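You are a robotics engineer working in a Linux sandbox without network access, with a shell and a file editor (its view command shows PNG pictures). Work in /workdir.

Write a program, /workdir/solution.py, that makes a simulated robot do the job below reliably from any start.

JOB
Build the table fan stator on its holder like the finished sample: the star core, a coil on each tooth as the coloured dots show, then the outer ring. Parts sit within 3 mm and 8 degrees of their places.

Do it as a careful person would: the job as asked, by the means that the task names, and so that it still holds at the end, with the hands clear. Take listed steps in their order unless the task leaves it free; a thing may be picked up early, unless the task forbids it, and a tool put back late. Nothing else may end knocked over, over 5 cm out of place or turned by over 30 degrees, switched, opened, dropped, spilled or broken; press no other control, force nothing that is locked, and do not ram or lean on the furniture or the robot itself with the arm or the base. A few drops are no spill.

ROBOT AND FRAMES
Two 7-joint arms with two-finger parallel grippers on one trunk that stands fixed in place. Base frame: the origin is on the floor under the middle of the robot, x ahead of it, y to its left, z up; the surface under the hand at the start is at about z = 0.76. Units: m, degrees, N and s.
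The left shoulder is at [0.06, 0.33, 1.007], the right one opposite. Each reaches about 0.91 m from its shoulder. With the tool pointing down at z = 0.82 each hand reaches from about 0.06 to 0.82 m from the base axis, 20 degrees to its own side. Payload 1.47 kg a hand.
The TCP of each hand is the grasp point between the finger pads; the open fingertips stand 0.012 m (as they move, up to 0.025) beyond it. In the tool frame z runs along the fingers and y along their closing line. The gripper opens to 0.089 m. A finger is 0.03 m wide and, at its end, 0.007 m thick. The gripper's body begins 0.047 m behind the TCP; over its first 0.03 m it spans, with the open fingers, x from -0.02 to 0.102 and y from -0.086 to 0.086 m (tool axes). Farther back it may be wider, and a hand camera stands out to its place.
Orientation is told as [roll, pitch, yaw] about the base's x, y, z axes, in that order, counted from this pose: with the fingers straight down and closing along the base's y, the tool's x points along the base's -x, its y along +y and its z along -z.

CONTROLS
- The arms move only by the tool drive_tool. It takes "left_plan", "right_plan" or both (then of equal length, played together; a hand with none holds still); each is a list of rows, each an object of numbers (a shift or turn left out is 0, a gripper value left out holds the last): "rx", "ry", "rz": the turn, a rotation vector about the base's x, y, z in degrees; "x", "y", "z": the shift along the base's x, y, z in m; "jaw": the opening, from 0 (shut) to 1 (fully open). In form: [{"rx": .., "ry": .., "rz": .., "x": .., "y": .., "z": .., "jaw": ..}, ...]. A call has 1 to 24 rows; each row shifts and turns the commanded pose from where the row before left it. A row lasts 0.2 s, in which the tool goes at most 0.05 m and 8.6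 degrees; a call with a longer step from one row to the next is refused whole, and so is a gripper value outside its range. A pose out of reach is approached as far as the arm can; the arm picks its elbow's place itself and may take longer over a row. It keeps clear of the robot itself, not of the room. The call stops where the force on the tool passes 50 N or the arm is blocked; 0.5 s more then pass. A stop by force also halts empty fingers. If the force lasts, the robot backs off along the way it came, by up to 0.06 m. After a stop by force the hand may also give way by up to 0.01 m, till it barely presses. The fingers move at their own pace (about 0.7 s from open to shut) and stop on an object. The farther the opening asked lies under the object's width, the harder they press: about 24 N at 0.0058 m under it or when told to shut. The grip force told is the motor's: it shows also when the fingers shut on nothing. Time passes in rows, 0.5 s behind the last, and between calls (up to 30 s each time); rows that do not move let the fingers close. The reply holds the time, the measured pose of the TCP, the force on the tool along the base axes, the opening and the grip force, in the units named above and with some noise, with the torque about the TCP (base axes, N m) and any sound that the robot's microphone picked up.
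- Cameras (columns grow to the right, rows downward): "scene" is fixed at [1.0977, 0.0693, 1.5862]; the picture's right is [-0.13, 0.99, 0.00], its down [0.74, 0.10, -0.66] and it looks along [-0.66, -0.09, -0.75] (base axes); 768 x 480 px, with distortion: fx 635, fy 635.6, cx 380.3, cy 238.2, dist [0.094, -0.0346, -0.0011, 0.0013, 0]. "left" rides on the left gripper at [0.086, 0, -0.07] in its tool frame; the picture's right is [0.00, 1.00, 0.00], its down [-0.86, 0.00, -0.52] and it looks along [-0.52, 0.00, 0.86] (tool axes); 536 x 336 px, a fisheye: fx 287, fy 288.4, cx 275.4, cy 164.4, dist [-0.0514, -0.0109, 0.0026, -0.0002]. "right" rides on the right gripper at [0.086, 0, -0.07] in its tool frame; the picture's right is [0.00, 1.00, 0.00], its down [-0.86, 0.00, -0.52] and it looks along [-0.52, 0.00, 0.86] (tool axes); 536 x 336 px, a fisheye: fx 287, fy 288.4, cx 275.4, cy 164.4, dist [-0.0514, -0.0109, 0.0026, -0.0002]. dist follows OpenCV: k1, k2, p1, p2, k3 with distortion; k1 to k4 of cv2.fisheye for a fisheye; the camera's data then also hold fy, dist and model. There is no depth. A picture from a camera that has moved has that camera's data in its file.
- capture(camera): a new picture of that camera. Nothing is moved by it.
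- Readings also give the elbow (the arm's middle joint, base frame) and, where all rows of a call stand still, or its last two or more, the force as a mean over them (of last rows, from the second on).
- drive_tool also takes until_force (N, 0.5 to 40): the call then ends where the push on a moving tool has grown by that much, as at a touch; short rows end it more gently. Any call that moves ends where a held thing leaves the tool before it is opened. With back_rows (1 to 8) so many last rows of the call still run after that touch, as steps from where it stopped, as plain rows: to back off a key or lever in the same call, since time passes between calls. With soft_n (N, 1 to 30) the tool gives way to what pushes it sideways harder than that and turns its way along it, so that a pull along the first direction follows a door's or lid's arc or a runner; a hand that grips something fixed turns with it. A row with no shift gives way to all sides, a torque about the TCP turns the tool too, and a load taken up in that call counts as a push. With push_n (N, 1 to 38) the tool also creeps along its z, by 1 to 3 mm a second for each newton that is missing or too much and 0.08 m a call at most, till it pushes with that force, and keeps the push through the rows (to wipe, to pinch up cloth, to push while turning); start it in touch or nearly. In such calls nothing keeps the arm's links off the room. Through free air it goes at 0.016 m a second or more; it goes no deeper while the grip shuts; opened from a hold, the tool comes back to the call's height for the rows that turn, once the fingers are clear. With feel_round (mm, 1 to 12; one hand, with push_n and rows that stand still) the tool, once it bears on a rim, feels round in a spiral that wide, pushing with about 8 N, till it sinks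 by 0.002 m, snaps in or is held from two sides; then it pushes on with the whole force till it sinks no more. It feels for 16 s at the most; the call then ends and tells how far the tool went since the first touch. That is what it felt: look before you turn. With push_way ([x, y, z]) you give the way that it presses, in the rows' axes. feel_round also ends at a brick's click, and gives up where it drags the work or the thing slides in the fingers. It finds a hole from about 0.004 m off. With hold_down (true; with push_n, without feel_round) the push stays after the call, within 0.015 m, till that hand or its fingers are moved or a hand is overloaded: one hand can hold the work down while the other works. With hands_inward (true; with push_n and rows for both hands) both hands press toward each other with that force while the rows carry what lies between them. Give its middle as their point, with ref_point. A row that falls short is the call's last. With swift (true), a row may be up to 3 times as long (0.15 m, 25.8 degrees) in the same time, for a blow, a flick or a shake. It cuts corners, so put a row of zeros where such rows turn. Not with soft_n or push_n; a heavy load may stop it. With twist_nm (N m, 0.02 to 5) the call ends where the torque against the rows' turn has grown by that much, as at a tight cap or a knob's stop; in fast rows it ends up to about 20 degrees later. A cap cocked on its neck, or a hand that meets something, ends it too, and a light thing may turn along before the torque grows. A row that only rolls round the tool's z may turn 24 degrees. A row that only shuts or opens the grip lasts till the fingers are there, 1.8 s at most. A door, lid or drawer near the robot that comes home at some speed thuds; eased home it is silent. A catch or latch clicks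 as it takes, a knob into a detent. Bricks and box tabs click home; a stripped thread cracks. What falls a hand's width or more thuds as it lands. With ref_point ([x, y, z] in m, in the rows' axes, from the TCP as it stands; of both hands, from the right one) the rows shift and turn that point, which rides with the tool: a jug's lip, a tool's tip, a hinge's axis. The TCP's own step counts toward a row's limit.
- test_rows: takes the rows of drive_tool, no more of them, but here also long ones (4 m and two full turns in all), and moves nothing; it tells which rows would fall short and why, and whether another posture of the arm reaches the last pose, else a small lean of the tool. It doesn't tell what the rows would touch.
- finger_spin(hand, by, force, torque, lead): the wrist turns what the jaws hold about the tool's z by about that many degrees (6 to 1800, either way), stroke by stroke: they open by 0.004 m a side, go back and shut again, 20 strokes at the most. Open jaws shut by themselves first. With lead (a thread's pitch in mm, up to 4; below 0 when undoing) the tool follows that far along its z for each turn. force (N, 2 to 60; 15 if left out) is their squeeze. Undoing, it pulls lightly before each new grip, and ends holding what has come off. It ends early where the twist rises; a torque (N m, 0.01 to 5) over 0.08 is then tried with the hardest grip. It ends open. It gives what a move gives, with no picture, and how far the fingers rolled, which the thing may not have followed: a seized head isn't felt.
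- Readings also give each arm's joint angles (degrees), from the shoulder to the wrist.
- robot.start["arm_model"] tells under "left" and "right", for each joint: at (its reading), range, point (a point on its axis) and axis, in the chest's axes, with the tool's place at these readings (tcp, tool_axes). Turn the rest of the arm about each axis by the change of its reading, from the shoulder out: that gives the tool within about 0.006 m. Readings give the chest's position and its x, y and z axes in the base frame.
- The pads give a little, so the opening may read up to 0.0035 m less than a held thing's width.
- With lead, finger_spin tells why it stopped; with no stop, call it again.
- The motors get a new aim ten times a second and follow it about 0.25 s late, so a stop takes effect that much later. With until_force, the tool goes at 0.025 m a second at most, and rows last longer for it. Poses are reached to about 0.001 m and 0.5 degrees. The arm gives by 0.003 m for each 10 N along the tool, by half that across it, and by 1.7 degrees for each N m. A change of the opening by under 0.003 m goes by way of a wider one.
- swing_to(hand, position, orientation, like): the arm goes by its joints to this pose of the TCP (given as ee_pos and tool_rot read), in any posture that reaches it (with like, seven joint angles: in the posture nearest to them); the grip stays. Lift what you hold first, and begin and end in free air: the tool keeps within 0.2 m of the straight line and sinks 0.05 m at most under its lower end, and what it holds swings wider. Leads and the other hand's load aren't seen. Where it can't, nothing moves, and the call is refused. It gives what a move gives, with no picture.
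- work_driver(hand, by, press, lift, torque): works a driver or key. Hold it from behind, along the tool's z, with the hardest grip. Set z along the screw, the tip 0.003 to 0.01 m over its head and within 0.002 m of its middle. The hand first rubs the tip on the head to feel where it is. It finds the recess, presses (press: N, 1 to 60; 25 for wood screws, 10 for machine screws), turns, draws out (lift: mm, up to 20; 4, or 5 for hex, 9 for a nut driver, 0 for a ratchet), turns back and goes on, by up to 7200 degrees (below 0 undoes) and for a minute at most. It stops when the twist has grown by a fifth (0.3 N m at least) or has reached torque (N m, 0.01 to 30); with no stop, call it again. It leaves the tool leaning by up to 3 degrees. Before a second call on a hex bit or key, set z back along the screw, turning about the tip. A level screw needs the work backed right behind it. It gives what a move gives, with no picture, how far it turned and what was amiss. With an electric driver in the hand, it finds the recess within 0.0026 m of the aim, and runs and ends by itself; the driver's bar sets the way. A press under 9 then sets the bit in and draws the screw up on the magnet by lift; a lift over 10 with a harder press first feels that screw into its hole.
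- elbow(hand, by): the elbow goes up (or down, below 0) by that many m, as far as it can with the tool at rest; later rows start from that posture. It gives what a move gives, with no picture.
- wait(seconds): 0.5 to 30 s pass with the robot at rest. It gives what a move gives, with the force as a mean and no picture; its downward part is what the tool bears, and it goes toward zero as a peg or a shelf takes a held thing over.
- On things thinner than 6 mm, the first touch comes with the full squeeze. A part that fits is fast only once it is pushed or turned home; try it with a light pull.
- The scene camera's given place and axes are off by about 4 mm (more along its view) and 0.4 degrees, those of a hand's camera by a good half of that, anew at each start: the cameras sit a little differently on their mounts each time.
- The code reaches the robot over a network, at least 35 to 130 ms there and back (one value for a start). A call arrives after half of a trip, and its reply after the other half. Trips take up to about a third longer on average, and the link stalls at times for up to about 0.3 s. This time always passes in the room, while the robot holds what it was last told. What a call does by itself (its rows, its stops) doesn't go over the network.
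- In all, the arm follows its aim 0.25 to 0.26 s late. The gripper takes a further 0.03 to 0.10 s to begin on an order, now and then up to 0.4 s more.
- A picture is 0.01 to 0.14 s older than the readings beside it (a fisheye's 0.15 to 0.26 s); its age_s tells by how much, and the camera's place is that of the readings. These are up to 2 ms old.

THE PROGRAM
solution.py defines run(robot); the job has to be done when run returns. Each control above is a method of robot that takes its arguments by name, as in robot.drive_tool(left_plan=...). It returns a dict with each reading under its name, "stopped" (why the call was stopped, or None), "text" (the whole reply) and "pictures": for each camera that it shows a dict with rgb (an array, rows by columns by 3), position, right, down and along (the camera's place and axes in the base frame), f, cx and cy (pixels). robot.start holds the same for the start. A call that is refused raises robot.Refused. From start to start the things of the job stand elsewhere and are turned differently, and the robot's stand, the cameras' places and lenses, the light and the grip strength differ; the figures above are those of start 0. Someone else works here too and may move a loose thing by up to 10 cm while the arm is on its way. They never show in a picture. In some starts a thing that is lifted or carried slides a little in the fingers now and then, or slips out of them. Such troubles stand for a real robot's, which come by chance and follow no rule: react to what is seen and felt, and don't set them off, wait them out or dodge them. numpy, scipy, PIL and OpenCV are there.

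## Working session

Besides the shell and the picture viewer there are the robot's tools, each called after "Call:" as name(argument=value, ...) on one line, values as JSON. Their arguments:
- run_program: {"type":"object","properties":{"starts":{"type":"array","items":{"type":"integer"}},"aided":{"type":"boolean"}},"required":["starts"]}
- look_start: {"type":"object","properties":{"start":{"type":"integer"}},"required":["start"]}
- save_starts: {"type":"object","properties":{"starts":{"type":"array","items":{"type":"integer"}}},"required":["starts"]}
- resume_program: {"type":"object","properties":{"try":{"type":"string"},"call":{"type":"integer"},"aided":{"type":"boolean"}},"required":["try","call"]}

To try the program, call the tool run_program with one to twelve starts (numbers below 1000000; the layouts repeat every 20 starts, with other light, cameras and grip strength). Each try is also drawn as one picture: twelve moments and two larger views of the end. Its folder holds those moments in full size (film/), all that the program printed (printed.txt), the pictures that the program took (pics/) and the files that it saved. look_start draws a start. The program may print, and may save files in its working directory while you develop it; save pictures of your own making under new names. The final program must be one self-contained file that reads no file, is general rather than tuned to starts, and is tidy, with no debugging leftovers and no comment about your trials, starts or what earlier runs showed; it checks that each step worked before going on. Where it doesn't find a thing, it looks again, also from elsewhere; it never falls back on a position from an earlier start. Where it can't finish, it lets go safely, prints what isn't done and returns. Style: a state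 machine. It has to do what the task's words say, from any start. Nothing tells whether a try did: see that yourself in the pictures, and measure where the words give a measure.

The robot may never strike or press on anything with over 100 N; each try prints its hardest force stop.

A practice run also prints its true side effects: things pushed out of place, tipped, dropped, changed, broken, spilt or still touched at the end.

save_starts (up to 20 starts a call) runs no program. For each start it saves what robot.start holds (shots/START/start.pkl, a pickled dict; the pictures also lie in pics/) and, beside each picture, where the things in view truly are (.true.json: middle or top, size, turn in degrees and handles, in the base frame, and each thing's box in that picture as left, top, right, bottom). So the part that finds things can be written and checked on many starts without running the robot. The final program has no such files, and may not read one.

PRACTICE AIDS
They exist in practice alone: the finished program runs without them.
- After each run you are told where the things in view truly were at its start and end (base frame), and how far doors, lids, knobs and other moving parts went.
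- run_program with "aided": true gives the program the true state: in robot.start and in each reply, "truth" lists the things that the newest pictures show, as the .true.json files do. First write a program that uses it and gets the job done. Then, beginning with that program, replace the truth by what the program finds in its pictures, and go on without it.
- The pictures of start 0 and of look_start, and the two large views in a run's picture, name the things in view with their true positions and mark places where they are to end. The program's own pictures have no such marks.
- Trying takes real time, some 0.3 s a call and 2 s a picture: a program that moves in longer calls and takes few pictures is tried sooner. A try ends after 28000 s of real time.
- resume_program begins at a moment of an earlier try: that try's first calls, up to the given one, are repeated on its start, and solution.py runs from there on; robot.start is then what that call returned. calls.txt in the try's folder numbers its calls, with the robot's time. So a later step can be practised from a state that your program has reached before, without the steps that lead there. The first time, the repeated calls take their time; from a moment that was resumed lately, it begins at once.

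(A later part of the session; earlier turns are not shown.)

```bash
cd /workdir && cat src/b_view.py
```

```text
# ------------------------------------------------------------------ pictures

FINGER_TIP = 0.025                  # beyond the TCP, with the fingers nearly shut
FINGER_WIDTH, FULL_OPENING = 0.030, 0.0889


def finger_boxes(opening):
    """Both fingers as boxes (lowest corner, highest corner) in the hand's frame."""
    tip = np.interp(opening, [0.025, 0.040, 0.053, 0.071, FULL_OPENING],
                    [FINGER_TIP, 0.0239, 0.0223, 0.0182, 0.012])
    x, y = FINGER_WIDTH / 2, opening / 2
    one = np.array([[[-x, y, -tip], [x, y + 0.007, 0.015 - tip]],
                    [[-x, y, 0.015 - tip], [x, y + 0.013, 0.045 - tip]],
                    [[-0.018, y - 0.002, 0.045 - tip], [0.018, y + 0.032, 0.050]]])
    return np.concatenate([one, np.sort(one * [1, -1, 1], axis=1)])


def sample(image, pixels):
    """The image's values at these (column, row) places, of any shape."""
    flat = np.asarray(pixels, np.float32).reshape(-1, 2)
    padded = np.resize(flat, (-(-len(flat) // 1024), 1024, 2))
    values = cv2.remap(image, padded, None, cv2.INTER_LINEAR, borderMode=cv2.BORDER_REPLICATE)
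    return values.reshape(-1, *image.shape[2:])[:len(flat)].reshape(pixels.shape[:-1] + image.shape[2:])


def ramp(values, low, high):
    return np.clip((values - low) / (high - low), 0, 1)


def camera_pose(picture):
    axes = np.array([picture["right"], picture["down"], picture["along"]], float).T
    return Pose(np.array(picture["position"], float), Rotation.from_matrix(axes).as_matrix())


class View:
    """A picture and its camera; for a hand's camera also that hand's pose and opening."""

    def __init__(self, picture, camera=None, hand=None, opening=None):
        self.rgb = np.asarray(picture["rgb"])[..., :3]
        self.camera = camera or camera_pose(picture)
        self.hand, self.opening = hand, opening
        self.focal = np.array([picture["f"], picture.get("fy", picture["f"])])
        self.middle = np.array([picture["cx"], picture["cy"]])
        self.fisheye = picture.get("model") == "fisheye"
        self.lens = np.array(picture.get("dist", np.zeros(5)), float)

    def project(self, points, camera=None):
        x, y, z = np.moveaxis((camera or self.camera).local(points), -1, 0)
        k = self.lens
        if self.fisheye:
            radius = np.maximum(np.hypot(x, y), 1e-9)
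            angle = np.minimum(np.arctan2(radius, z), 1.5)
            a2 = angle * angle
            scale = angle * (1 + a2 * (k[0] + a2 * (k[1] + a2 * (k[2] + a2 * k[3])))) / radius
            x, y = x * scale, y * scale
        else:
            x, y = x / np.maximum(z, 1e-3), y / np.maximum(z, 1e-3)
            r2 = np.minimum(x * x + y * y, 1.5)
            scale = 1 + r2 * (k[0] + r2 * (k[1] + r2 * k[4]))
            x, y = (x * scale + 2 * k[2] * x * y + k[3] * (r2 + 2 * x * x),
                    y * scale + 2 * k[3] * x * y + k[2] * (r2 + 2 * y * y))
        return np.stack([x, y], -1) * self.focal + self.middle

    def apart(self, point, other):
        """How far the point lies beside the line of sight to the other."""
        return np.linalg.norm(np.cross(point - other, unit(other - self.camera.point)))

    def outside(self, shapes):
        """A mask that is 0 on these convex shapes, each given by points, and 1 elsewhere."""
        mask = np.ones(self.rgb.shape[:2], np.uint8)
        for points in shapes:
            if self.camera.local(points)[:, 2].min() > 0:
                cv2.fillConvexPoly(mask, cv2.convexHull(np.round(self.project(points)).astype(np.int32)), 0)
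        return mask.astype(np.float32)

    @cached_property
    def clear(self):
        """1 where the picture shows the room, 0 on the hand's own fingers and on its border."""
        fingers = finger_boxes(self.opening) if self.hand else []
        mask = self.outside(self.hand.place(corners(low - 0.001, high + 0.001)) for low, high in fingers)
        return np.pad(mask[2:-2, 2:-2], 2)

    def without(self, shapes):
        """The same view with these shapes blanked out."""
        mask, paints = self.outside(shapes), self.paints
        view = copy.copy(self)
        view.clear, view.paints = self.clear * mask, paints * mask[..., None]
        return view

    def shows(self, points):
        return sample(self.clear, self.project(points)) > 0.99

    @cached_property
    def balanced(self):
        """The picture with the bare table at 150 in every colour."""
        points = Grid((0.58, 0.0), (0.22, 0.5), 0.006, TABLE).points
        seen = sample(self.rgb, self.project(points))[self.shows(points)].astype(float)
        if len(seen) < 50:
            seen = self.rgb.reshape(-1, 3).astype(float)
        light = seen.sum(1)
        low, high = np.percentile(light, [55, 90])
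        white = np.median(seen[(light >= low) & (light <= high)], axis=0)
        return (self.rgb * (150 / np.maximum(white, 1))).astype(np.float32)

    @cached_property
    def paints(self):
        """How blue, how yellow and how brown (wood or copper) each pixel is, from 0 to 1."""
        red, green, blue = np.moveaxis(np.log(cv2.GaussianBlur(self.balanced, (0, 0), 0.6) + 10), -1, 0)
        yellow = ramp(2 * green - blue - red, 0.12, 0.40) * ramp(red - green, 0.46, 0.28) * ramp(red - green, 0.0, 0.08)
        bluish = ramp(blue - green, 0.08, 0.28) * ramp(red - green, 0.25, -0.05)
        brown = ramp(red - green, 0.12, 0.30) * (1 - yellow - bluish)
        return np.dstack([bluish, yellow, brown]) * self.clear[..., None]

    def plan(self, image, grid):
        """One of this view's images as seen from straight above, on the grid's plane."""
        return sample(image, self.project(grid.points))


class Grid:
    """Points on a plane, level unless it is given a lean; rows run along x and columns along y."""

    def __init__(self, centre, half_size, step, z, lean=np.eye(3)):
        x, y = (np.arange(-n, n + 1) * step for n in np.round(np.broadcast_to(half_size, 2) / step))
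        self.step, self.lean = step, lean
        self.points = np.stack(np.broadcast_arrays(x[:, None], y[None, :], 0), -1) @ lean.T + at_height(centre, z)

    def mean_over(self, image, inner, outer):
        """The image's mean over the ring between these radii, round every point."""
        radius = level_distance(Grid((0, 0), outer, self.step, 0).points, 0)
        kernel = ((radius >= inner) & (radius <= outer)).astype(np.float32)
        return cv2.filter2D(image, -1, kernel / kernel.sum(), borderType=cv2.BORDER_CONSTANT)

    def peaks(self, score, least, apart):
        """The cells where the score is highest and at least that, best first."""
        score = score.copy()
        while score.max() >= least:
            cell = np.unravel_index(score.argmax(), score.shape)
            yield cell
            score[level_distance(self.points, self.points[cell]) < apart] = -np.inf


@dataclass
class Edges:
    """Model points with the edge that a view shows next to each."""
    view: View
    points: np.ndarray
    pixels: np.ndarray
    normals: np.ndarray
    weights: np.ndarray

    def misses(self, pose, camera=None):
        """How many pixels each point of the model at this pose lies beside its edge."""
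        return ((self.view.project(pose.place(self.points), camera) - self.pixels) * self.normals).sum(-1)


def match_edges(view, pose, points, tangents, reach):
    """Looks for the best edge across the model's outline, up to `reach` pixels from each point."""
    shown = view.shows(pose.place(points))
    points, tangents = points[shown], tangents[shown]
    if not len(points):
        return Edges(view, points, np.zeros((0, 2)), np.zeros((0, 2)), np.zeros(0))
    pixels = view.project(pose.place(points))
    along = unit(view.project(pose.place(points + 1e-4 * tangents)) - pixels)
    normals = along[:, ::-1] * [1, -1]
    steps = np.arange(-reach - 1, reach + 1.01, 0.5)
    line = pixels[:, None] + steps[:, None] * normals[:, None]
    profile = sum(sample(view.balanced, line + side * along[:, None]) for side in (-1, 0, 1)) / 3
    slope = np.linalg.norm(profile[:, 2:] - profile[:, :-2], axis=-1)
    slope /= np.sqrt(profile.mean((1, 2)) + 20)[:, None]
    before, here, after = slope[:, :-2], slope[:, 1:-1], slope[:, 2:]
    merit = here * ((here >= before) & (here > after)) * np.exp(-0.5 * (steps[2:-2] / (0.7 * reach)) ** 2)
    best = np.arange(len(points)), merit.argmax(1)
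    bend = np.minimum(before[best] - 2 * here[best] + after[best], -1e-6)
    offset = steps[2:-2][best[1]] + np.clip(0.25 * (before[best] - after[best]) / bend, -0.25, 0.25)
    weights = ramp(here[best], 0.25, 1.2) * (merit[best] > 0)
    return Edges(view, points, pixels + offset[:, None] * normals, normals, weights)


# ------------------------------------------------------------------ the holder

def dot_centres(holder):
    return holder.place(DOT_CIRCLE * heading(np.arange(8) * 45.0))


def find_holder(view, centre=(0.55, 0.0), half_size=(0.35, 0.5)):
    """The pose of the brown plate with its eight dots (x towards a dot), or None."""
    grid = Grid(centre, np.add(half_size, 0.1), 0.002, PLATE)
    paints = view.plan(view.paints, grid)
    brown, dotted = paints[..., 2], grid.mean_over(paints[..., 0] + paints[..., 1], 0, DOT_RADIUS * 0.7)
    dotted -= grid.mean_over(paints[..., 0] + paints[..., 1], DOT_RADIUS * 1.6, DOT_RADIUS * 2.2)
    plate = grid.mean_over(brown, 0.036, 0.078) - grid.mean_over(brown, 0.092, 0.102)
    yaws = np.arange(-22.5, 22.5, 1.5)
    spokes = DOT_CIRCLE * heading(yaws[:, None] + np.arange(8) * 45.0)
    best, found = 0.3, None
    for cell in itertools.islice(grid.peaks(plate, 0.25, 0.05), 4):
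        centres = Grid(grid.points[cell], 0.03, 0.002, PLATE).points.reshape(-1, 1, 1, 3)
        cells = (centres + spokes - grid.points[0, 0]) / grid.step
        score = np.sort(sample(dotted, cells[..., 1::-1]), axis=-1)[..., 2:].mean(-1)
        place, yaw = np.unravel_index(score.argmax(), score.shape)
        if score.max() > best:
            best, found = score.max(), Pose.level(centres[place, 0, 0], yaws[yaw])
    return found


def dot_colours(views, holder):
    """The colour of each dot, or None where no view tells."""
    patch = dot_centres(holder)[:, None] + circle(DOT_RADIUS / 2, 0, 8)[0]
    votes = sum(sample(view.paints, view.project(patch)).mean(1)[:, :2] for view in views)
    return [COLOURS[v.argmax()] if v.max() > 0.5 + 2 * v.min() else None for v in votes]


def calibrate(views, holder, mount):
    """The holder's pose and the camera's pose on its hand, from views of the dots; or None."""
    sightings = {view: find_holder(view, holder.point, (0.03, 0.03)) for view in views}
    views, sightings = [view for view in views if sightings[view]], list(filter(None, sightings.values()))
    if len(views) < 3:
        return None
    rim, tangents = circle(DOT_RADIUS, 0, 16)
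    points = (dot_centres(Pose.level((0, 0, 0)))[:, None] + rim).reshape(-1, 3)
    tangents = np.tile(tangents, (8, 1))
    poses = [Pose.level(pose.point, holder.yaw + wrap(pose.yaw - holder.yaw, 45)) for pose in sightings]
    first = poses[0]
    spread = np.repeat([0.004, 0.008], 3)

    def unpack(x):
        return first.nudged(np.array([x[0], x[1], 0, 0, 0, x[2]])), mount.nudged(x[3:])

    def misses(x):
        holder, camera = unpack(x)
        return np.concatenate([e.weights * e.misses(holder, e.view.hand @ camera) for e in edges]
                              + [x[3:] / spread])

    x = np.zeros(9)
    for reach in (5, 3, 2, 2):
        edges = [match_edges(view, pose, points, tangents, reach) for view, pose in zip(views, poses)]
        x = least_squares(misses, x, x_scale=0.001, loss="soft_l1", f_scale=0.3).x
        holder, camera = unpack(x)
        poses = [holder] * len(views)
        for view in views:
            view.camera = view.hand @ camera
    agreeing = [(e.weights * (np.abs(e.misses(holder)) < 1.0)).sum() for e in edges]
    return (holder, camera) if sum(count > 30 for count in agreeing) >= 3 else None


# ------------------------------------------------------------------ the sample and the oil can

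def find_sample(view, centre, half_size):
    """Where the finished sample's wreath of blue and yellow coils stands, or None."""
    grid = Grid(centre, np.add(half_size, 0.06), 0.003, SAMPLE_TOP - 0.004)
    blue, yellow, _ = np.moveaxis(view.plan(view.paints, grid), -1, 0)
    wreath = 2 * np.sqrt(np.abs(grid.mean_over(blue, 0.034, 0.052) * grid.mean_over(yellow, 0.034, 0.052)))
    score = wreath - grid.mean_over(blue + yellow, 0.058, 0.075) - grid.mean_over(blue + yellow, 0, 0.024)
    return next((grid.points[cell] for cell in grid.peaks(score, 0.3, 0.1)), None)


def find_can(view, centre, half_size):
    """Where the oil can's big blue body stands, or None."""
    grid = Grid(centre, np.add(half_size, 0.1), 0.004, TABLE + 0.045)
    score = grid.mean_over(view.plan(view.paints[..., 0], grid), 0, 0.055)
    return next((grid.points[cell] for cell in grid.peaks(score, 0.4, 0.1)), None)
```

```bash
cd /workdir && cat src/c_find.py
```

```text
# ------------------------------------------------------------------ the core and the ring, by their edges

SLIDE_AND_SPIN = np.eye(6)[[0, 1, 5]]       # how a thing that rests on a level surface can move
ANY_WAY = np.eye(6)
BEVEL = 0.0005                              # a top edge shows this far under the top face


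def polygon(points, spacing):
    """Points and tangents along a line of straight pieces, repeated eight times round the z axis."""
    places, tangents = [], []
        a, b = at_height(a, 0), at_height(b, 0)
        count = max(1, round(np.linalg.norm(b - a) / spacing))
        places += [a + (b - a) * (i + 0.5) / count for i in range(count)]
        tangents += [unit(b - a)] * count
    turns = [turn(yaw=yaw).T for yaw in range(0, 360, 45)]
    return np.concatenate([places @ t for t in turns]), np.concatenate([tangents @ t for t in turns])


def outline(kind):
    """The part's outline at half height: points, and tangents that have the metal on their left."""
    if kind == "core":
        shoulder, tooth = SHOULDER_WIDTH / 2, TOOTH_WIDTH / 2
        side = [(np.sqrt(CORE_HUB ** 2 - shoulder ** 2), -shoulder), (CORE_SHOULDER, -shoulder),
                (CORE_SHOULDER, -tooth), (CORE_TIP, -tooth)]
        outer = polygon(side + [(x, -y) for x, y in side[::-1]], 0.003)
        inner = circle(CORE_BORE, 0, 40)
    else:
        half_flat = RING_BORE * np.tan(np.pi / 8)
        outer = circle(RING_RADIUS, 0, 96)
        inner = polygon([(RING_BORE, -half_flat), (RING_BORE, half_flat)], 0.0035)
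    return np.concatenate([outer[0], inner[0]]), np.concatenate([outer[1], -inner[1]])


OUTLINES = {kind: outline(kind) for kind in ("core", "ring")}


def visible_outline(view, thing, foot):
    """The top edges and, with `foot`, the foot of every wall that the camera faces."""
    points, tangents = OUTLINES[thing.kind]
    eye = thing.pose.local(view.camera.point)
    facing = (np.cross(tangents, UP) * unit(eye - points)).sum(1) > 0.12 if foot else slice(0)
    return (np.concatenate([points + (STACK / 2 - BEVEL) * UP, points[facing] - STACK / 2 * UP]),
            np.concatenate([tangents, tangents[facing]]))


def fit_outline(views, thing, freedom, reaches=(5, 3, 2, 1.5), foot=True):
    """The core or ring laid on the edges in these views, and the share of its outline that is found."""
    def misses(pose):
        return np.concatenate([e.misses(pose) for e in edges])

    for reach in reaches:
        edges = [match_edges(view, thing.pose, *visible_outline(view, thing, foot), reach) for view in views]
        weights, miss = np.concatenate([e.weights for e in edges]), misses(thing.pose)
        slopes = np.array([(misses(thing.pose.nudged(1e-5 * way)) - miss) / 1e-5 for way in freedom]).T
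        step = np.zeros(len(freedom))
        for _ in range(8):
            trusted = slopes.T * weights / (1 + ((miss + slopes @ step) / (reach / 3)) ** 2)
            step = -np.linalg.solve(trusted @ slopes + 400 * np.eye(len(step)), trusted @ miss)
        thing = Thing(thing.kind, thing.pose.nudged(step @ freedom))
    shares = [(e.weights * (np.abs(e.misses(thing.pose)) < 1.0)).sum() / max(len(e.weights), 120) for e in edges]
    return thing, min(shares)


def outline_guesses(views, kind, grid, count):
    """The poses, with the top face on the grid, at which the outline matches best; each with its score."""
    field = 0
    for view in views:
        light = cv2.GaussianBlur(view.plan(np.log(view.balanced.mean(2) + 20), grid), (0, 0), 0.8)
        along_x, along_y = np.gradient(light)
        slope = (along_x + 1j * along_y) * cv2.erode(view.plan(view.clear, grid), np.ones((5, 5)))
        field = field + slope ** 2 / (np.abs(slope) ** 2 + 0.03 ** 2) / len(views)
    half = int(np.ceil(RING_RADIUS / grid.step)) + 1
    yaws, scores = np.arange(0, 45, 3.0), []
    for yaw in yaws:
        points, tangents = (part @ turn(yaw=yaw).T for part in OUTLINES[kind])
        kernel = np.zeros((2 * half + 1, 2 * half + 1), complex)
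        cells = np.round(points[:, :2] / grid.step).astype(int) + half
        np.add.at(kernel, tuple(cells.T), -(tangents[:, 0] + 1j * tangents[:, 1]) ** 2 / len(points))
        scores.append(sum(cv2.filter2D(part(field).astype(np.float32), -1, part(kernel).astype(np.float32),
                                       borderType=cv2.BORDER_CONSTANT) for part in (np.real, np.imag)))
    score, yaw = np.max(scores, axis=0), yaws[np.argmax(scores, axis=0)]
    return [(score[cell], Thing(kind, Pose(grid.points[cell] - STACK / 2 * grid.lean[:, 2], grid.lean).spun(yaw=yaw[cell])))
            for cell in itertools.islice(grid.peaks(score, 0.12, 0.012), count)]


def best_fit(fits):
    return max(fits, key=lambda fit: fit[1], default=(None, 0.0))


def find_outline(view, kind, centre, half_size, hints):
    """The core or ring that lies flat on the table in that area, and how well it fits."""
    grid = Grid(centre, np.add(half_size, RING_RADIUS), 0.0015, TABLE + STACK)
    guesses = [guess for _, guess in outline_guesses([view], kind, grid, 3)]
    guesses += [Thing(kind, Pose.level(at_height(hint.pose.point, TABLE + STACK / 2), hint.pose.yaw)) for hint in hints]
    return best_fit(fit_outline([view], guess, SLIDE_AND_SPIN) for guess in guesses)


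def examine_outline(views, kind, centre):
    """The core or ring near there, at any height and lean, and how well it fits."""
    fits = []
    for tilt, count in ((0, 1), (10, 6), (20, 10)):
        leans = [shortest_turn(UP, turn(pitch=tilt, yaw=yaw)[:, 2]) for yaw in np.arange(count) * 360 / count]
        guesses = [guess for lean in leans for z in TABLE + STACK + np.arange(0, 0.046, 0.009 if tilt else 0.005)
                   for guess in outline_guesses(views, kind, Grid(centre, 0.12, 0.002, z, lean), 1)]
        fits += [fit_outline(views, guess, ANY_WAY, reaches=(7, 5, 3, 2, 1.5))
                 for _, guess in sorted(guesses, key=lambda guess: -guess[0])[:4]]
        if best_fit(fits)[1] > 0.55:
            break
    return best_fit(fits)


# ------------------------------------------------------------------ the coils, by their colours

WINDING = COIL - (0.0, 0.002, 0.002)
COIL_BORE = np.array([0.011, 0.021])
COPPER_BAND = (0.0036, 0.0066)      # on either side of the tape, from the coil's middle
RESTS = [np.eye(3), turn(pitch=90), turn(roll=90)]      # upright, on a flange, on its side


class CoilSight:
    """Rays of a view round a place, each with what a coil's paint or its copper would gain by it."""

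    def __init__(self, view, colour, centre, radius, count, hidden_below=0.0):
        self.eye, self.hidden_below = view.camera.point, hidden_below
        line = unit(centre - self.eye)
        across = unit(np.cross(line, view.camera.axes[:, 1]))
        index = np.arange(count)
        disc = radius * np.sqrt((index + 0.5) / count)[:, None] * heading(137.508 * index)[:, :2]
        points = centre + disc @ np.array([across, np.cross(line, across)])
        pixels = view.project(points)
        paints = sample(view.paints, pixels)
        own, copper = paints[:, COLOURS.index(colour)], paints[:, 2]
        lit = ramp(sample(view.balanced, pixels).max(1), 20, 50)
        foreign = (1 - own - copper) * lit
        self.shown = sample(view.clear, pixels)
        self.gains = np.array([own - foreign - 0.4 * copper, 0.8 * copper - foreign - 0.4 * own]) * self.shown
        self.rays = unit(points - self.eye).astype(np.float32)
        self.area = np.pi * radius ** 2 / count

    def cast(self, points, axes):
        """For coils at these poses: which rays hit them, and which of those meet copper."""
        origin = np.einsum("ni,nij->jn", self.eye - points, axes).astype(np.float32)[..., None]
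        rays = np.moveaxis(axes.astype(np.float32), -1, 0) @ self.rays.T + np.float32(1e-9)
        middle, stride = -origin / rays, 1 / np.abs(rays)

        def crossing(size):
            half = (size / 2).astype(np.float32)[:, None, None] * stride
            return (middle - half).max(0), (middle + half).min(0)

        def in_bore(depth):
            return ((np.abs(origin[1] + depth * rays[1]) < COIL_BORE[0] / 2)
                    & (np.abs(origin[2] + depth * rays[2]) < COIL_BORE[1] / 2))

        near, far = crossing(COIL)
        outer, inner = (np.abs(origin[0] + depth * rays[0]) for depth in (near, crossing(WINDING)[0]))
        wire = (np.maximum(outer, inner) < COPPER_BAND[1]) & (inner > COPPER_BAND[0])
        bore = in_bore(near)
        high = self.eye[2] + near * self.rays[:, 2] > self.hidden_below
        return (near < far) & high & ~(bore & in_bore(far)), wire | bore

    def scores(self, points, axes):
        hit, copper = self.cast(points, axes)
        return ((hit & ~copper) @ self.gains[0] + (hit & copper) @ self.gains[1]) * self.area

    def share(self, pose):
        """How well the view agrees with a coil at this pose, up to 1."""
        hit = self.cast(pose.point[None], pose.axes[None])[0][0]
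        seen = max(hit @ self.shown, 0.6 * hit.sum(), 1)
        return float(self.scores(pose.point[None], pose.axes[None])[0] / (seen * self.area))


def fit_coil(views, coil, freedom, shift=0.002, swing=8.0, rays=1500, hidden_below=0.0):
    """The coil moved to where the views agree best with it, their gain, and how well they agree."""
    sights = [CoilSight(view, coil.kind, coil.pose.point, 0.022 + 2 * shift, rays, hidden_below) for view in views]
    spread = freedom * np.repeat([shift, np.radians(swing)], 3)
    draws, pose = np.random.default_rng(0), coil.pose
    for scale in 0.72 ** np.arange(9):
        steps = draws.normal(size=(6 * len(freedom), len(freedom))) @ spread * scale
        steps = np.concatenate([steps, -steps])
        axes = Rotation.from_rotvec(steps[:, 3:]).as_matrix() @ pose.axes
        scores = sum(sight.scores(pose.point + steps[:, :3], axes) for sight in sights)
        pose = pose.nudged(steps[np.argsort(-scores)[:len(steps) // 7]].mean(0))
    gain = sum(sight.scores(pose.point[None], pose.axes[None])[0] for sight in sights)
    return Thing(coil.kind, pose), gain, np.mean([sight.share(pose) for sight in sights])


def resting_coil(view, colour, spot, rests):
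    """The best fitting coil that rests on the table on the line of sight to the spot, and how well it fits."""
    eye, guesses = view.camera.point, []
    sight = CoilSight(view, colour, spot, 0.034, 700)
    shifts = Grid((0, 0), 0.006, 0.003, 0.0).points.reshape(-1, 3)
    for rest in rests:
        z = TABLE + np.abs(rest[2]) @ COIL / 2
        points = np.tile(eye + (spot - eye) * (z - eye[2]) / (spot[2] - eye[2]) + shifts, (12, 1))
        yaws = np.repeat(np.arange(0, 180, 15), len(shifts))
        axes = Rotation.from_euler("z", yaws[:, None], degrees=True).as_matrix() @ rest
        scores = sight.scores(points, axes)
        first = scores.argmax()
        second = np.where(np.abs(wrap(yaws - yaws[first], 180)) > 40, scores, -np.inf).argmax()
        guesses += [(scores[i], Thing(colour, Pose(points[i], axes[i]))) for i in (first, second)]
    guesses.sort(key=lambda guess: -guess[0])
    coil, _, share = best_fit(fit_coil([view], coil, SLIDE_AND_SPIN) for _, coil in guesses[:4])
    return coil, share


def find_coils(view, centre, half_size, rests):
    """The coils in that area, taken to rest on the table, each with how well it fits."""
    grid = Grid(centre, half_size, 0.002, TABLE + COIL[2] / 2)
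    for index, colour in enumerate(COLOURS):
        for _ in range(8):
            paint = grid.mean_over(view.plan(view.paints[..., index], grid), 0, 0.013)
            if paint.max() < 0.22:
                break
            spot = grid.points[np.unravel_index(paint.argmax(), paint.shape)]
            coil, share = resting_coil(view, colour, spot, rests)
            view = view.without([coil.box(0.0015), spot + circle(0.008, 0, 8)[0]])
            yield coil, share


def examine_coil(views, colour, centre):
    """The coil near there, at any height and lying any way, and how well it fits."""
    def painted(z):
        grid = Grid(centre, 0.07, 0.002, z)
        paint = np.mean([view.plan(view.paints[..., COLOURS.index(colour)], grid) for view in views], axis=0)
        score = grid.mean_over(paint ** 2, 0, 0.013)
        return grid.points[np.unravel_index(score.argmax(), score.shape)], score.max()

    spot, score = best_fit(map(painted, TABLE + np.arange(0.008, 0.07, 0.004)))
    if score < 0.04:
        return None, 0.0
    sights = [CoilSight(view, colour, spot, 0.03, 500) for view in views]
    axes = Rotation.random(600, np.random.default_rng(0)).as_matrix()
    guesses = []
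    for point in spot - np.outer((0.0, 0.005, 0.010), UP):
        scores = sum(sight.scores(np.tile(point, (len(axes), 1)), axes) for sight in sights)
        guesses += [(scores[i], Thing(colour, Pose(point, axes[i]))) for i in np.argsort(-scores)[:20]]
    unlike = []
    for _, coil in sorted(guesses, key=lambda guess: -guess[0]):
        if all((coil.likeness_to(other.pose).axes * other.pose.axes).sum() < 2.7 for other in unlike):
            unlike.append(coil)
    coil = best_fit(fit_coil(views, coil, ANY_WAY, 0.003, 14.0, rays=700) for coil in unlike[:6])[0]
    coil, _, share = fit_coil(views, coil, ANY_WAY, 0.001, 5.0, rays=2000)
    return Thing(colour, max(coil.likenesses(), key=lambda pose: pose.axes[2, 2])), share
```

```bash
cd /workdir && cat dev_log.py dev_drop.py ds.sh sub.py lg.py t11.py; ls runs
```

```text
# ---------------- dev logging
import pickle as _pk, time as _time, traceback as _tb, builtins as _bi
np.set_printoptions(suppress=True, linewidth=200, precision=4)
_TRACE = []; _LOG = []; _TAG = ['']; _JOB = []; _TXT = []; _SHORT = []; _TRUTH = [None]
def _d(*a): _TXT.append(' '.join(map(str, a)))
def print(*a):
    t = ' '.join(map(str, a)); _d('!!', t); _SHORT.append('[%d] %s' % (_JOB[0].robot.n, t[-600:] if 'Traceback' in t else t[:110]))
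def _fmt(t):
    if t is None: return 'None'
    H = _JOB[0].bench.holder; s = '%s/%s %s yaw %.0f tilt %.0f' % (t.kind, t.trust.name[0], ((t.pose.point - (at_height(H.point, TABLE) if H else 0)) * 1000).round(1), t.pose.yaw, t.pose.tilt)
    c = [x for x in _TRUTH[0] or [] if t.kind in x['name']]
    if c:
        x = min(c, key=lambda x: np.linalg.norm(t.pose.point - x['centre']))
        s += ' <err %s yaw %.0f, true tilt %s>' % (((t.pose.point - x['centre']) * 1000).round(1), wrap(t.pose.yaw - x['yaw'], 180 if t.is_coil else 45), x['tilt'])
    return s
class _Spy:
    def __init__(s, r): s.r = r; s.start = r.start; s.Refused = r.Refused; s.n = 0; s.cap = None; s.t = 0
    def __getattr__(s, k):
        def f(**a):
            r = getattr(s.r, k)(**a); s.n += 1; s.t = r.get('time_s', s.t)
            if k == 'capture': s.cap = r; _TRUTH[0] = r.get('truth')
            odd = [x[:200] for x in r['text'].split('\n') if any(w in x for w in ('sound', 'heard', 'short', 'reach', 'slid', 'slip', 'left the'))]
            if odd or r.get('stopped'): _d('      [%d %s %.1fs %s]' % (s.n, k, s.t, _TAG[0]), r.get('stopped'), odd, r.get(_JOB[0].arm.name + '_wrist_force'))
            if k != 'capture':
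                j = _JOB[0]; n = j.arm.name; H = j.bench.holder; rows = a.get(n + '_plan', [])
                _TRACE.append('%d %s %s %s n=%d d=%s jaw=%s -> %s %s w %.4f F %s %s' % (s.n, _TAG[0], n[0], k[:5], len(rows), np.array([sum(x.get(c, 0) for x in rows) * 1000 for c in 'xyz']).round(1), rows and rows[0].get('jaw'),
                    ((np.array(r[n + '_ee_pos']) - (at_height(H.point, TABLE) if H else 0)) * 1000).round(1), r[n + '_tool_rot'], r[n + '_width'], r[n + '_wrist_force'], (r.get('stopped') or '')[:50]))
            return r
        return f
_look = Arm.look
def _logged_look(self):
    v = _look(self); v.truth = self.robot.cap.get('truth')
    p = {k: x for k, x in self.robot.cap['pictures'][self.name].items() if k != 'rgb'}
    j = _JOB[0]; m = j.move; b = j.bench
    P = lambda p: p and (p.point, p.axes)
    T = lambda t: t and (t.kind, P(t.pose), t.trust.name)
    _LOG.append(dict(tag=_TAG[0], call=self.robot.n, arm=self.name, picture=p, png=cv2.imencode('.png', v.rgb[..., ::-1])[1].tobytes(), hand=P(v.hand), mount=P(self.mount), opening=v.opening,
                     truth=v.truth, holder=P(b.holder), core=P(b.core), filled=set(b.filled), held=P(j.held) if self.holding else None, t=self.robot.t, joints=self.reading('joint angles'), twist=self.twist(self.pose),
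                     sample=b.sample, can=b.can, colours=b.colours, loose=[T(t) for t in b.loose], subject=T(j.subject),
                     move=m and dict(kind=m.thing.kind, start=P(m.start), goal=P(m.goal), tooth=m.tooth)))
    return v
Arm.look = _logged_look
def _wrap(name):
    f = getattr(Job, name)
    def g(self):
        _TAG[0] = name; b = self.bench
        if name not in ('choose', 'grasp', 'carry', 'push_coil', 'land_coil', 'approach'): _d('-- %s call %d t=%.0f' % (name, self.robot.n, self.robot.t), b.missing() if name == 'search' else _fmt(self.subject) if name in ('examine', 'press_home', 'nudge_coil') else '')
        if name in ('search', 'press_home', 'stand_coil', 'nudge_coil') or name == 'ready_arms' and self.robot.n: _SHORT.append('[%d] %s' % (self.robot.n, name))
        c0 = _time.process_time(); r = f(self); m = self.move
        if name == 'choose' and r is State.APPROACH:
            _d('-- move call %d t=%.0f' % (self.robot.n, self.robot.t), m.arm.name, _fmt(m.thing), 'tooth', m.tooth, 'cost %.1f' % m.cost, 'grasp', (m.grasp.held.point * 1000).round(), 'gyaw %.0f' % m.grasp.held.yaw, 'pick tilt %.0f' % m.pick.tilt, 'cpu %.1f' % (_time.process_time() - c0))
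        if name in ('calibrate', 'search'): _d('   holder', b.holder.point, round(b.holder.yaw, 2), 'sample', b.sample, 'can', b.can, *['\n      ' + _fmt(t) for t in b.loose])
        return r
    setattr(Job, name, g)
for _s in State:
    if _s is not State.END: _wrap(_s.name.lower())
def _spy_on(owner, name, show):
    f = getattr(owner, name) if owner else globals()[name]
    def g(*a, **k):
        r = f(*a, **k); t = show(r, *a, **k)
        if t: _d('   ' + name, t)
        return r
    setattr(owner, name, g) if owner else globals().__setitem__(name, g)
def _rel(a, b, A): return '%s rot %s' % (((a.point - b.point) @ A * 1000).round(1), (Rotation.from_matrix(a.axes @ b.axes.T).as_rotvec(degrees=True) @ A).round(1))
_spy_on(Bench, 'find_again', lambda r, s, v, t: _fmt(r))
_spy_on(None, 'examine_coil', lambda r, *a: '%s share %.2f' % (_fmt(r[0]), r[1]))
_spy_on(None, 'examine_outline', lambda r, *a: '%s share %.2f' % (_fmt(r[0]), r[1]))
_spy_on(None, 'fit_coil', lambda r, v, c, *a, **k: k.get('rays') == 3000 and '%s %s share %.2f %s' % (_TAG[0], _rel(r[0].pose, c.pose, c.pose.axes if k.get('hidden_below') else v[0].hand.axes), r[2], 'across %.1f w %.4f ' % (1000 * v[0].apart(r[0].pose.point, c.pose.point), v[0].opening) + _fmt(c) if _TAG[0] == 'land_coil' else ''))
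_spy_on(None, 'fit_outline', lambda r, v, c, *a, **k: _TAG[0] == 'lower_on' and '%s share %.2f w %.4f %s' % (_rel(r[0].pose, c.pose, v[0].hand.axes), r[1], v[0].opening, _fmt(r[0])))
_spy_on(Job, 'measure_grip', lambda r, s: not r and (s.move.thing.is_coil and _SHORT.append('[%d] slid' % s.robot.n) or 'SLID'))
_spy_on(Planner, 'route', lambda r, s, arm, held, end: 'feet ' + ' '.join('%.0f' % (1000 * (Thing(s.thing.kind, h @ held).foot - TABLE)) for h in r))
def run(robot):
    t0 = _time.time(); c0 = _time.process_time(); _TRACE.clear(); _LOG.clear(); _TXT.clear(); _SHORT.clear()
    job = Job(_Spy(robot)); _JOB[:] = [job]
    try:
        _main(job)
    except Exception:
        print(_tb.format_exc())
    finally:
        _pk.dump(_LOG, open('log.pkl', 'wb')); open('dev.txt', 'w').write('\n'.join(_TXT) + '\n'); open('trace.txt', 'w').write('\n'.join(_TRACE) + '\n')
        _bi.print('\n'.join(_SHORT[-12:]))
        _bi.print('real %.0f s, cpu %.0f s, robot %.0f s, %d calls, %d looks' % (_time.time() - t0, _time.process_time() - c0, job.robot.t, job.robot.n, len(_LOG)))
def _main(job): job.run()


# ---------------- dev: deliberate drops
_FAULTS = {'core': {0: 'off'}, 'coil': {1: 'pitch', 3: 'roll', 5: 'plate', 7: 'stator'}, 'ring': {0: 'off'}}
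_carry = Job.carry; _DONE = set()
def _faulty_carry(self):
    arm, m = self.arm, self.move; kind = 'coil' if m.thing.is_coil else m.thing.kind
    n = len(self.bench.filled) if kind == 'coil' else 0
    f = _FAULTS[kind].get(n)
    if not f or (kind, n) in _DONE or (kind == 'coil' and m.tooth is None): return _carry(self)
    _DONE.add((kind, n))
    way = self.planner(m.thing).route(arm, self.held, m.goal)
    arm.go(way[0], step=0.015)
    if f in ('pitch', 'roll'):
        p = arm.aim.shifted(0.025 * UP); arm.go(p); arm.go(p.spun(**{f: 38}))
    else:
        arm.go(*way[1:], step=0.03)
        if f == 'plate': arm.go(arm.aim.spun(roll=20))
        if f == 'stator': arm.go(arm.aim.shifted(-0.022 * m.goal.axes[:, 0]))
        if f == 'off': arm.go(arm.aim.shifted(0.018 * unit(at_height(m.start.point - m.goal.point, 0))))
    arm.open(arm.reading('width') + 0.02); arm.rise(arm.aim.point[2] + 0.04); arm.drive([{'jaw': 0.0}])
    raise Trouble('DROP ' + kind + ' ' + f)
Job.carry = _faulty_carry
def _main(job): _DONE.clear(); job.run()
#!/bin/bash
# ds.sh RUN [fromcall] [tocall]: the dev text, shortened
python3 - "$@" <<'P'
import sys,re
a=int(sys.argv[2]) if len(sys.argv)>2 else 0; b=int(sys.argv[3]) if len(sys.argv)>3 else 9999; c=0
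for l in open(f'/workdir/runs/{sys.argv[1]}/dev.txt'):
    m=re.search(r'call (\d+)',l) or re.match(r'\s+\[(\d+) ',l)
    if m: c=int(m.group(1))
    if not a<=c<=b or re.match(r'   (find_again \w+/|route)',l) or re.match(r'      \w+/[SEG]',l): continue
    l=l.replace("the force on the tool changed by as much as was asked; the commanded pose now lies on the row's line, as far along as the tool got","FORCE").replace("the commanded pose is now the measured one","").replace('true tilt','tt')
    print(re.sub(r' +',' ',l.rstrip())[:190])
P
def sub(p,*pairs):
    s=open('/workdir/'+p).read()
    for a,b in pairs:
        assert s.count(a)==1,(p,s.count(a),a)
        s=s.replace(a,b)
    open('/workdir/'+p,'w').write(s)
from dv import *
KIND={'star core':'core','outer ring':'ring','blue coil':'blue','yellow coil':'yellow'}
def load(run):
    L=pickle.load(open(f'/workdir/runs/{run}/log.pkl','rb'))
    for l in L: l['run']=run
    return L
def P(p): return p and Pose(*p)
def view(l,mount=None):
    p=dict(l['picture']); p['rgb']=cv2.imdecode(np.frombuffer(l['png'],np.uint8),1)[...,::-1].copy()
    return View(p,P(l['hand'])@(mount or P(l['mount'])),P(l['hand']),l['opening'])
def things(l): return [Thing(KIND[t['name']],Pose.level(t['centre'],t['yaw'])) for t in l['truth'] or [] if t['name'] in KIND]
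def label(im,t):
    im=np.ascontiguousarray(np.clip(im,0,255).astype(np.uint8)); cv2.putText(im,t,(3,12),0,0.42,(255,255,0)); return im
def gam(im,g=0.7): return 255*(np.clip(im,0,255)/255.)**g
def bench_of(l):
    b=Bench(); b.holder=P(l['holder']); b.core=P(l['core']); b.filled=set(l['filled']); b.sample=l['sample']; b.can=l['can']; b.colours=l['colours']
    b.loose=[Thing(k,P(p),Trust[t]) for k,p,t in l['loose']]
    return b
def groups(L,tag):
    G=[l for l in L if l['tag']==tag]
    return [G[i:i+4] for i in range(0,len(G)-3,4)]
if __name__=='__main__':
    L=load(sys.argv[1]); a,b=int(sys.argv[2]),int(sys.argv[3])
    save('v/a.png',tile([label(gam(view(l).rgb),f"{l['call']} {l['tag']} {l['arm']}") for l in L if a<=l['call']<=b],3))
# offline planner check on all layouts
from dv import *
KIND={'star core':'core','outer ring':'ring','blue coil':'blue','yellow coil':'yellow'}
class R:
    class Refused(Exception): pass
for i in (range(20) if len(sys.argv)<2 else map(int,sys.argv[1:])):
    r=R(); r.start=pickle.load(open(f'shots/{i}/start.pkl','rb')); T=shot_truth(i)
    H=at_height(np.array([t for t in T if 'sample' in t['name']][0]['centre'])-[0.034,0.325,0],PLATE)
    j=Job(r); b=j.bench; b.holder=Pose.level(H); b.sample=H+(0.034,0.325,0); b.can=H+(0.156,-0.266,0); b.colours=['blue','yellow']*4
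    for a in j.arms: a.calibrated=True; a.is_wound=lambda:False
    b.loose=[Thing(KIND[t['name']],Pose.level(t['centre'],t['yaw'])) for t in T if t['name'] in KIND]; j.coils_checked=True
    o=f'{i:2d}'; t0=time.time()
    while True:
        s=j.choose()
        if s is not State.APPROACH: o+=' '+s.name; break
        m=j.move; b.forget(m.thing); m.arm.aim=m.pick; m.arm.holding=m.grasp.width
        for a in j.arms: a.parked=a is not m.arm
        rt=j.planner(m.thing).route(m.arm,m.grasp.held,m.goal)
        o+=f" {m.arm.name[0]}{m.thing.kind[0]}{'' if m.tooth is None else m.tooth}{'R' if abs(wrap(m.grasp.held.yaw))>90 else ''}:{m.cost:.1f}/{len(rt)}/{max(Thing(m.thing.kind,h@m.grasp.held).foot-TABLE for h in rt)*1000:.0f}"
        if m.thing.is_coil:
            if m.tooth is None: b.loose.append(Thing(m.thing.kind,m.goal)); o+='(relay)'
            else: b.filled.add(m.tooth)
        else: setattr(b,m.thing.kind,b.place_of(m.thing.kind).pose)
    print(o,f'{time.time()-t0:.0f}s')
002_start4
003_start0
004_start0
005_start0
006_start0
007_start0
008_start0
009_start0
010_start0
011_start0
012_start1
012_start14
012_start2
012_start3
012_start4
012_start5
013_start6
013_start7
013_start8
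013_start9
014_start17
015_start15
015_start17
015_start34
015_start6
016_start21
016_start24
016_start31
016_start33
```

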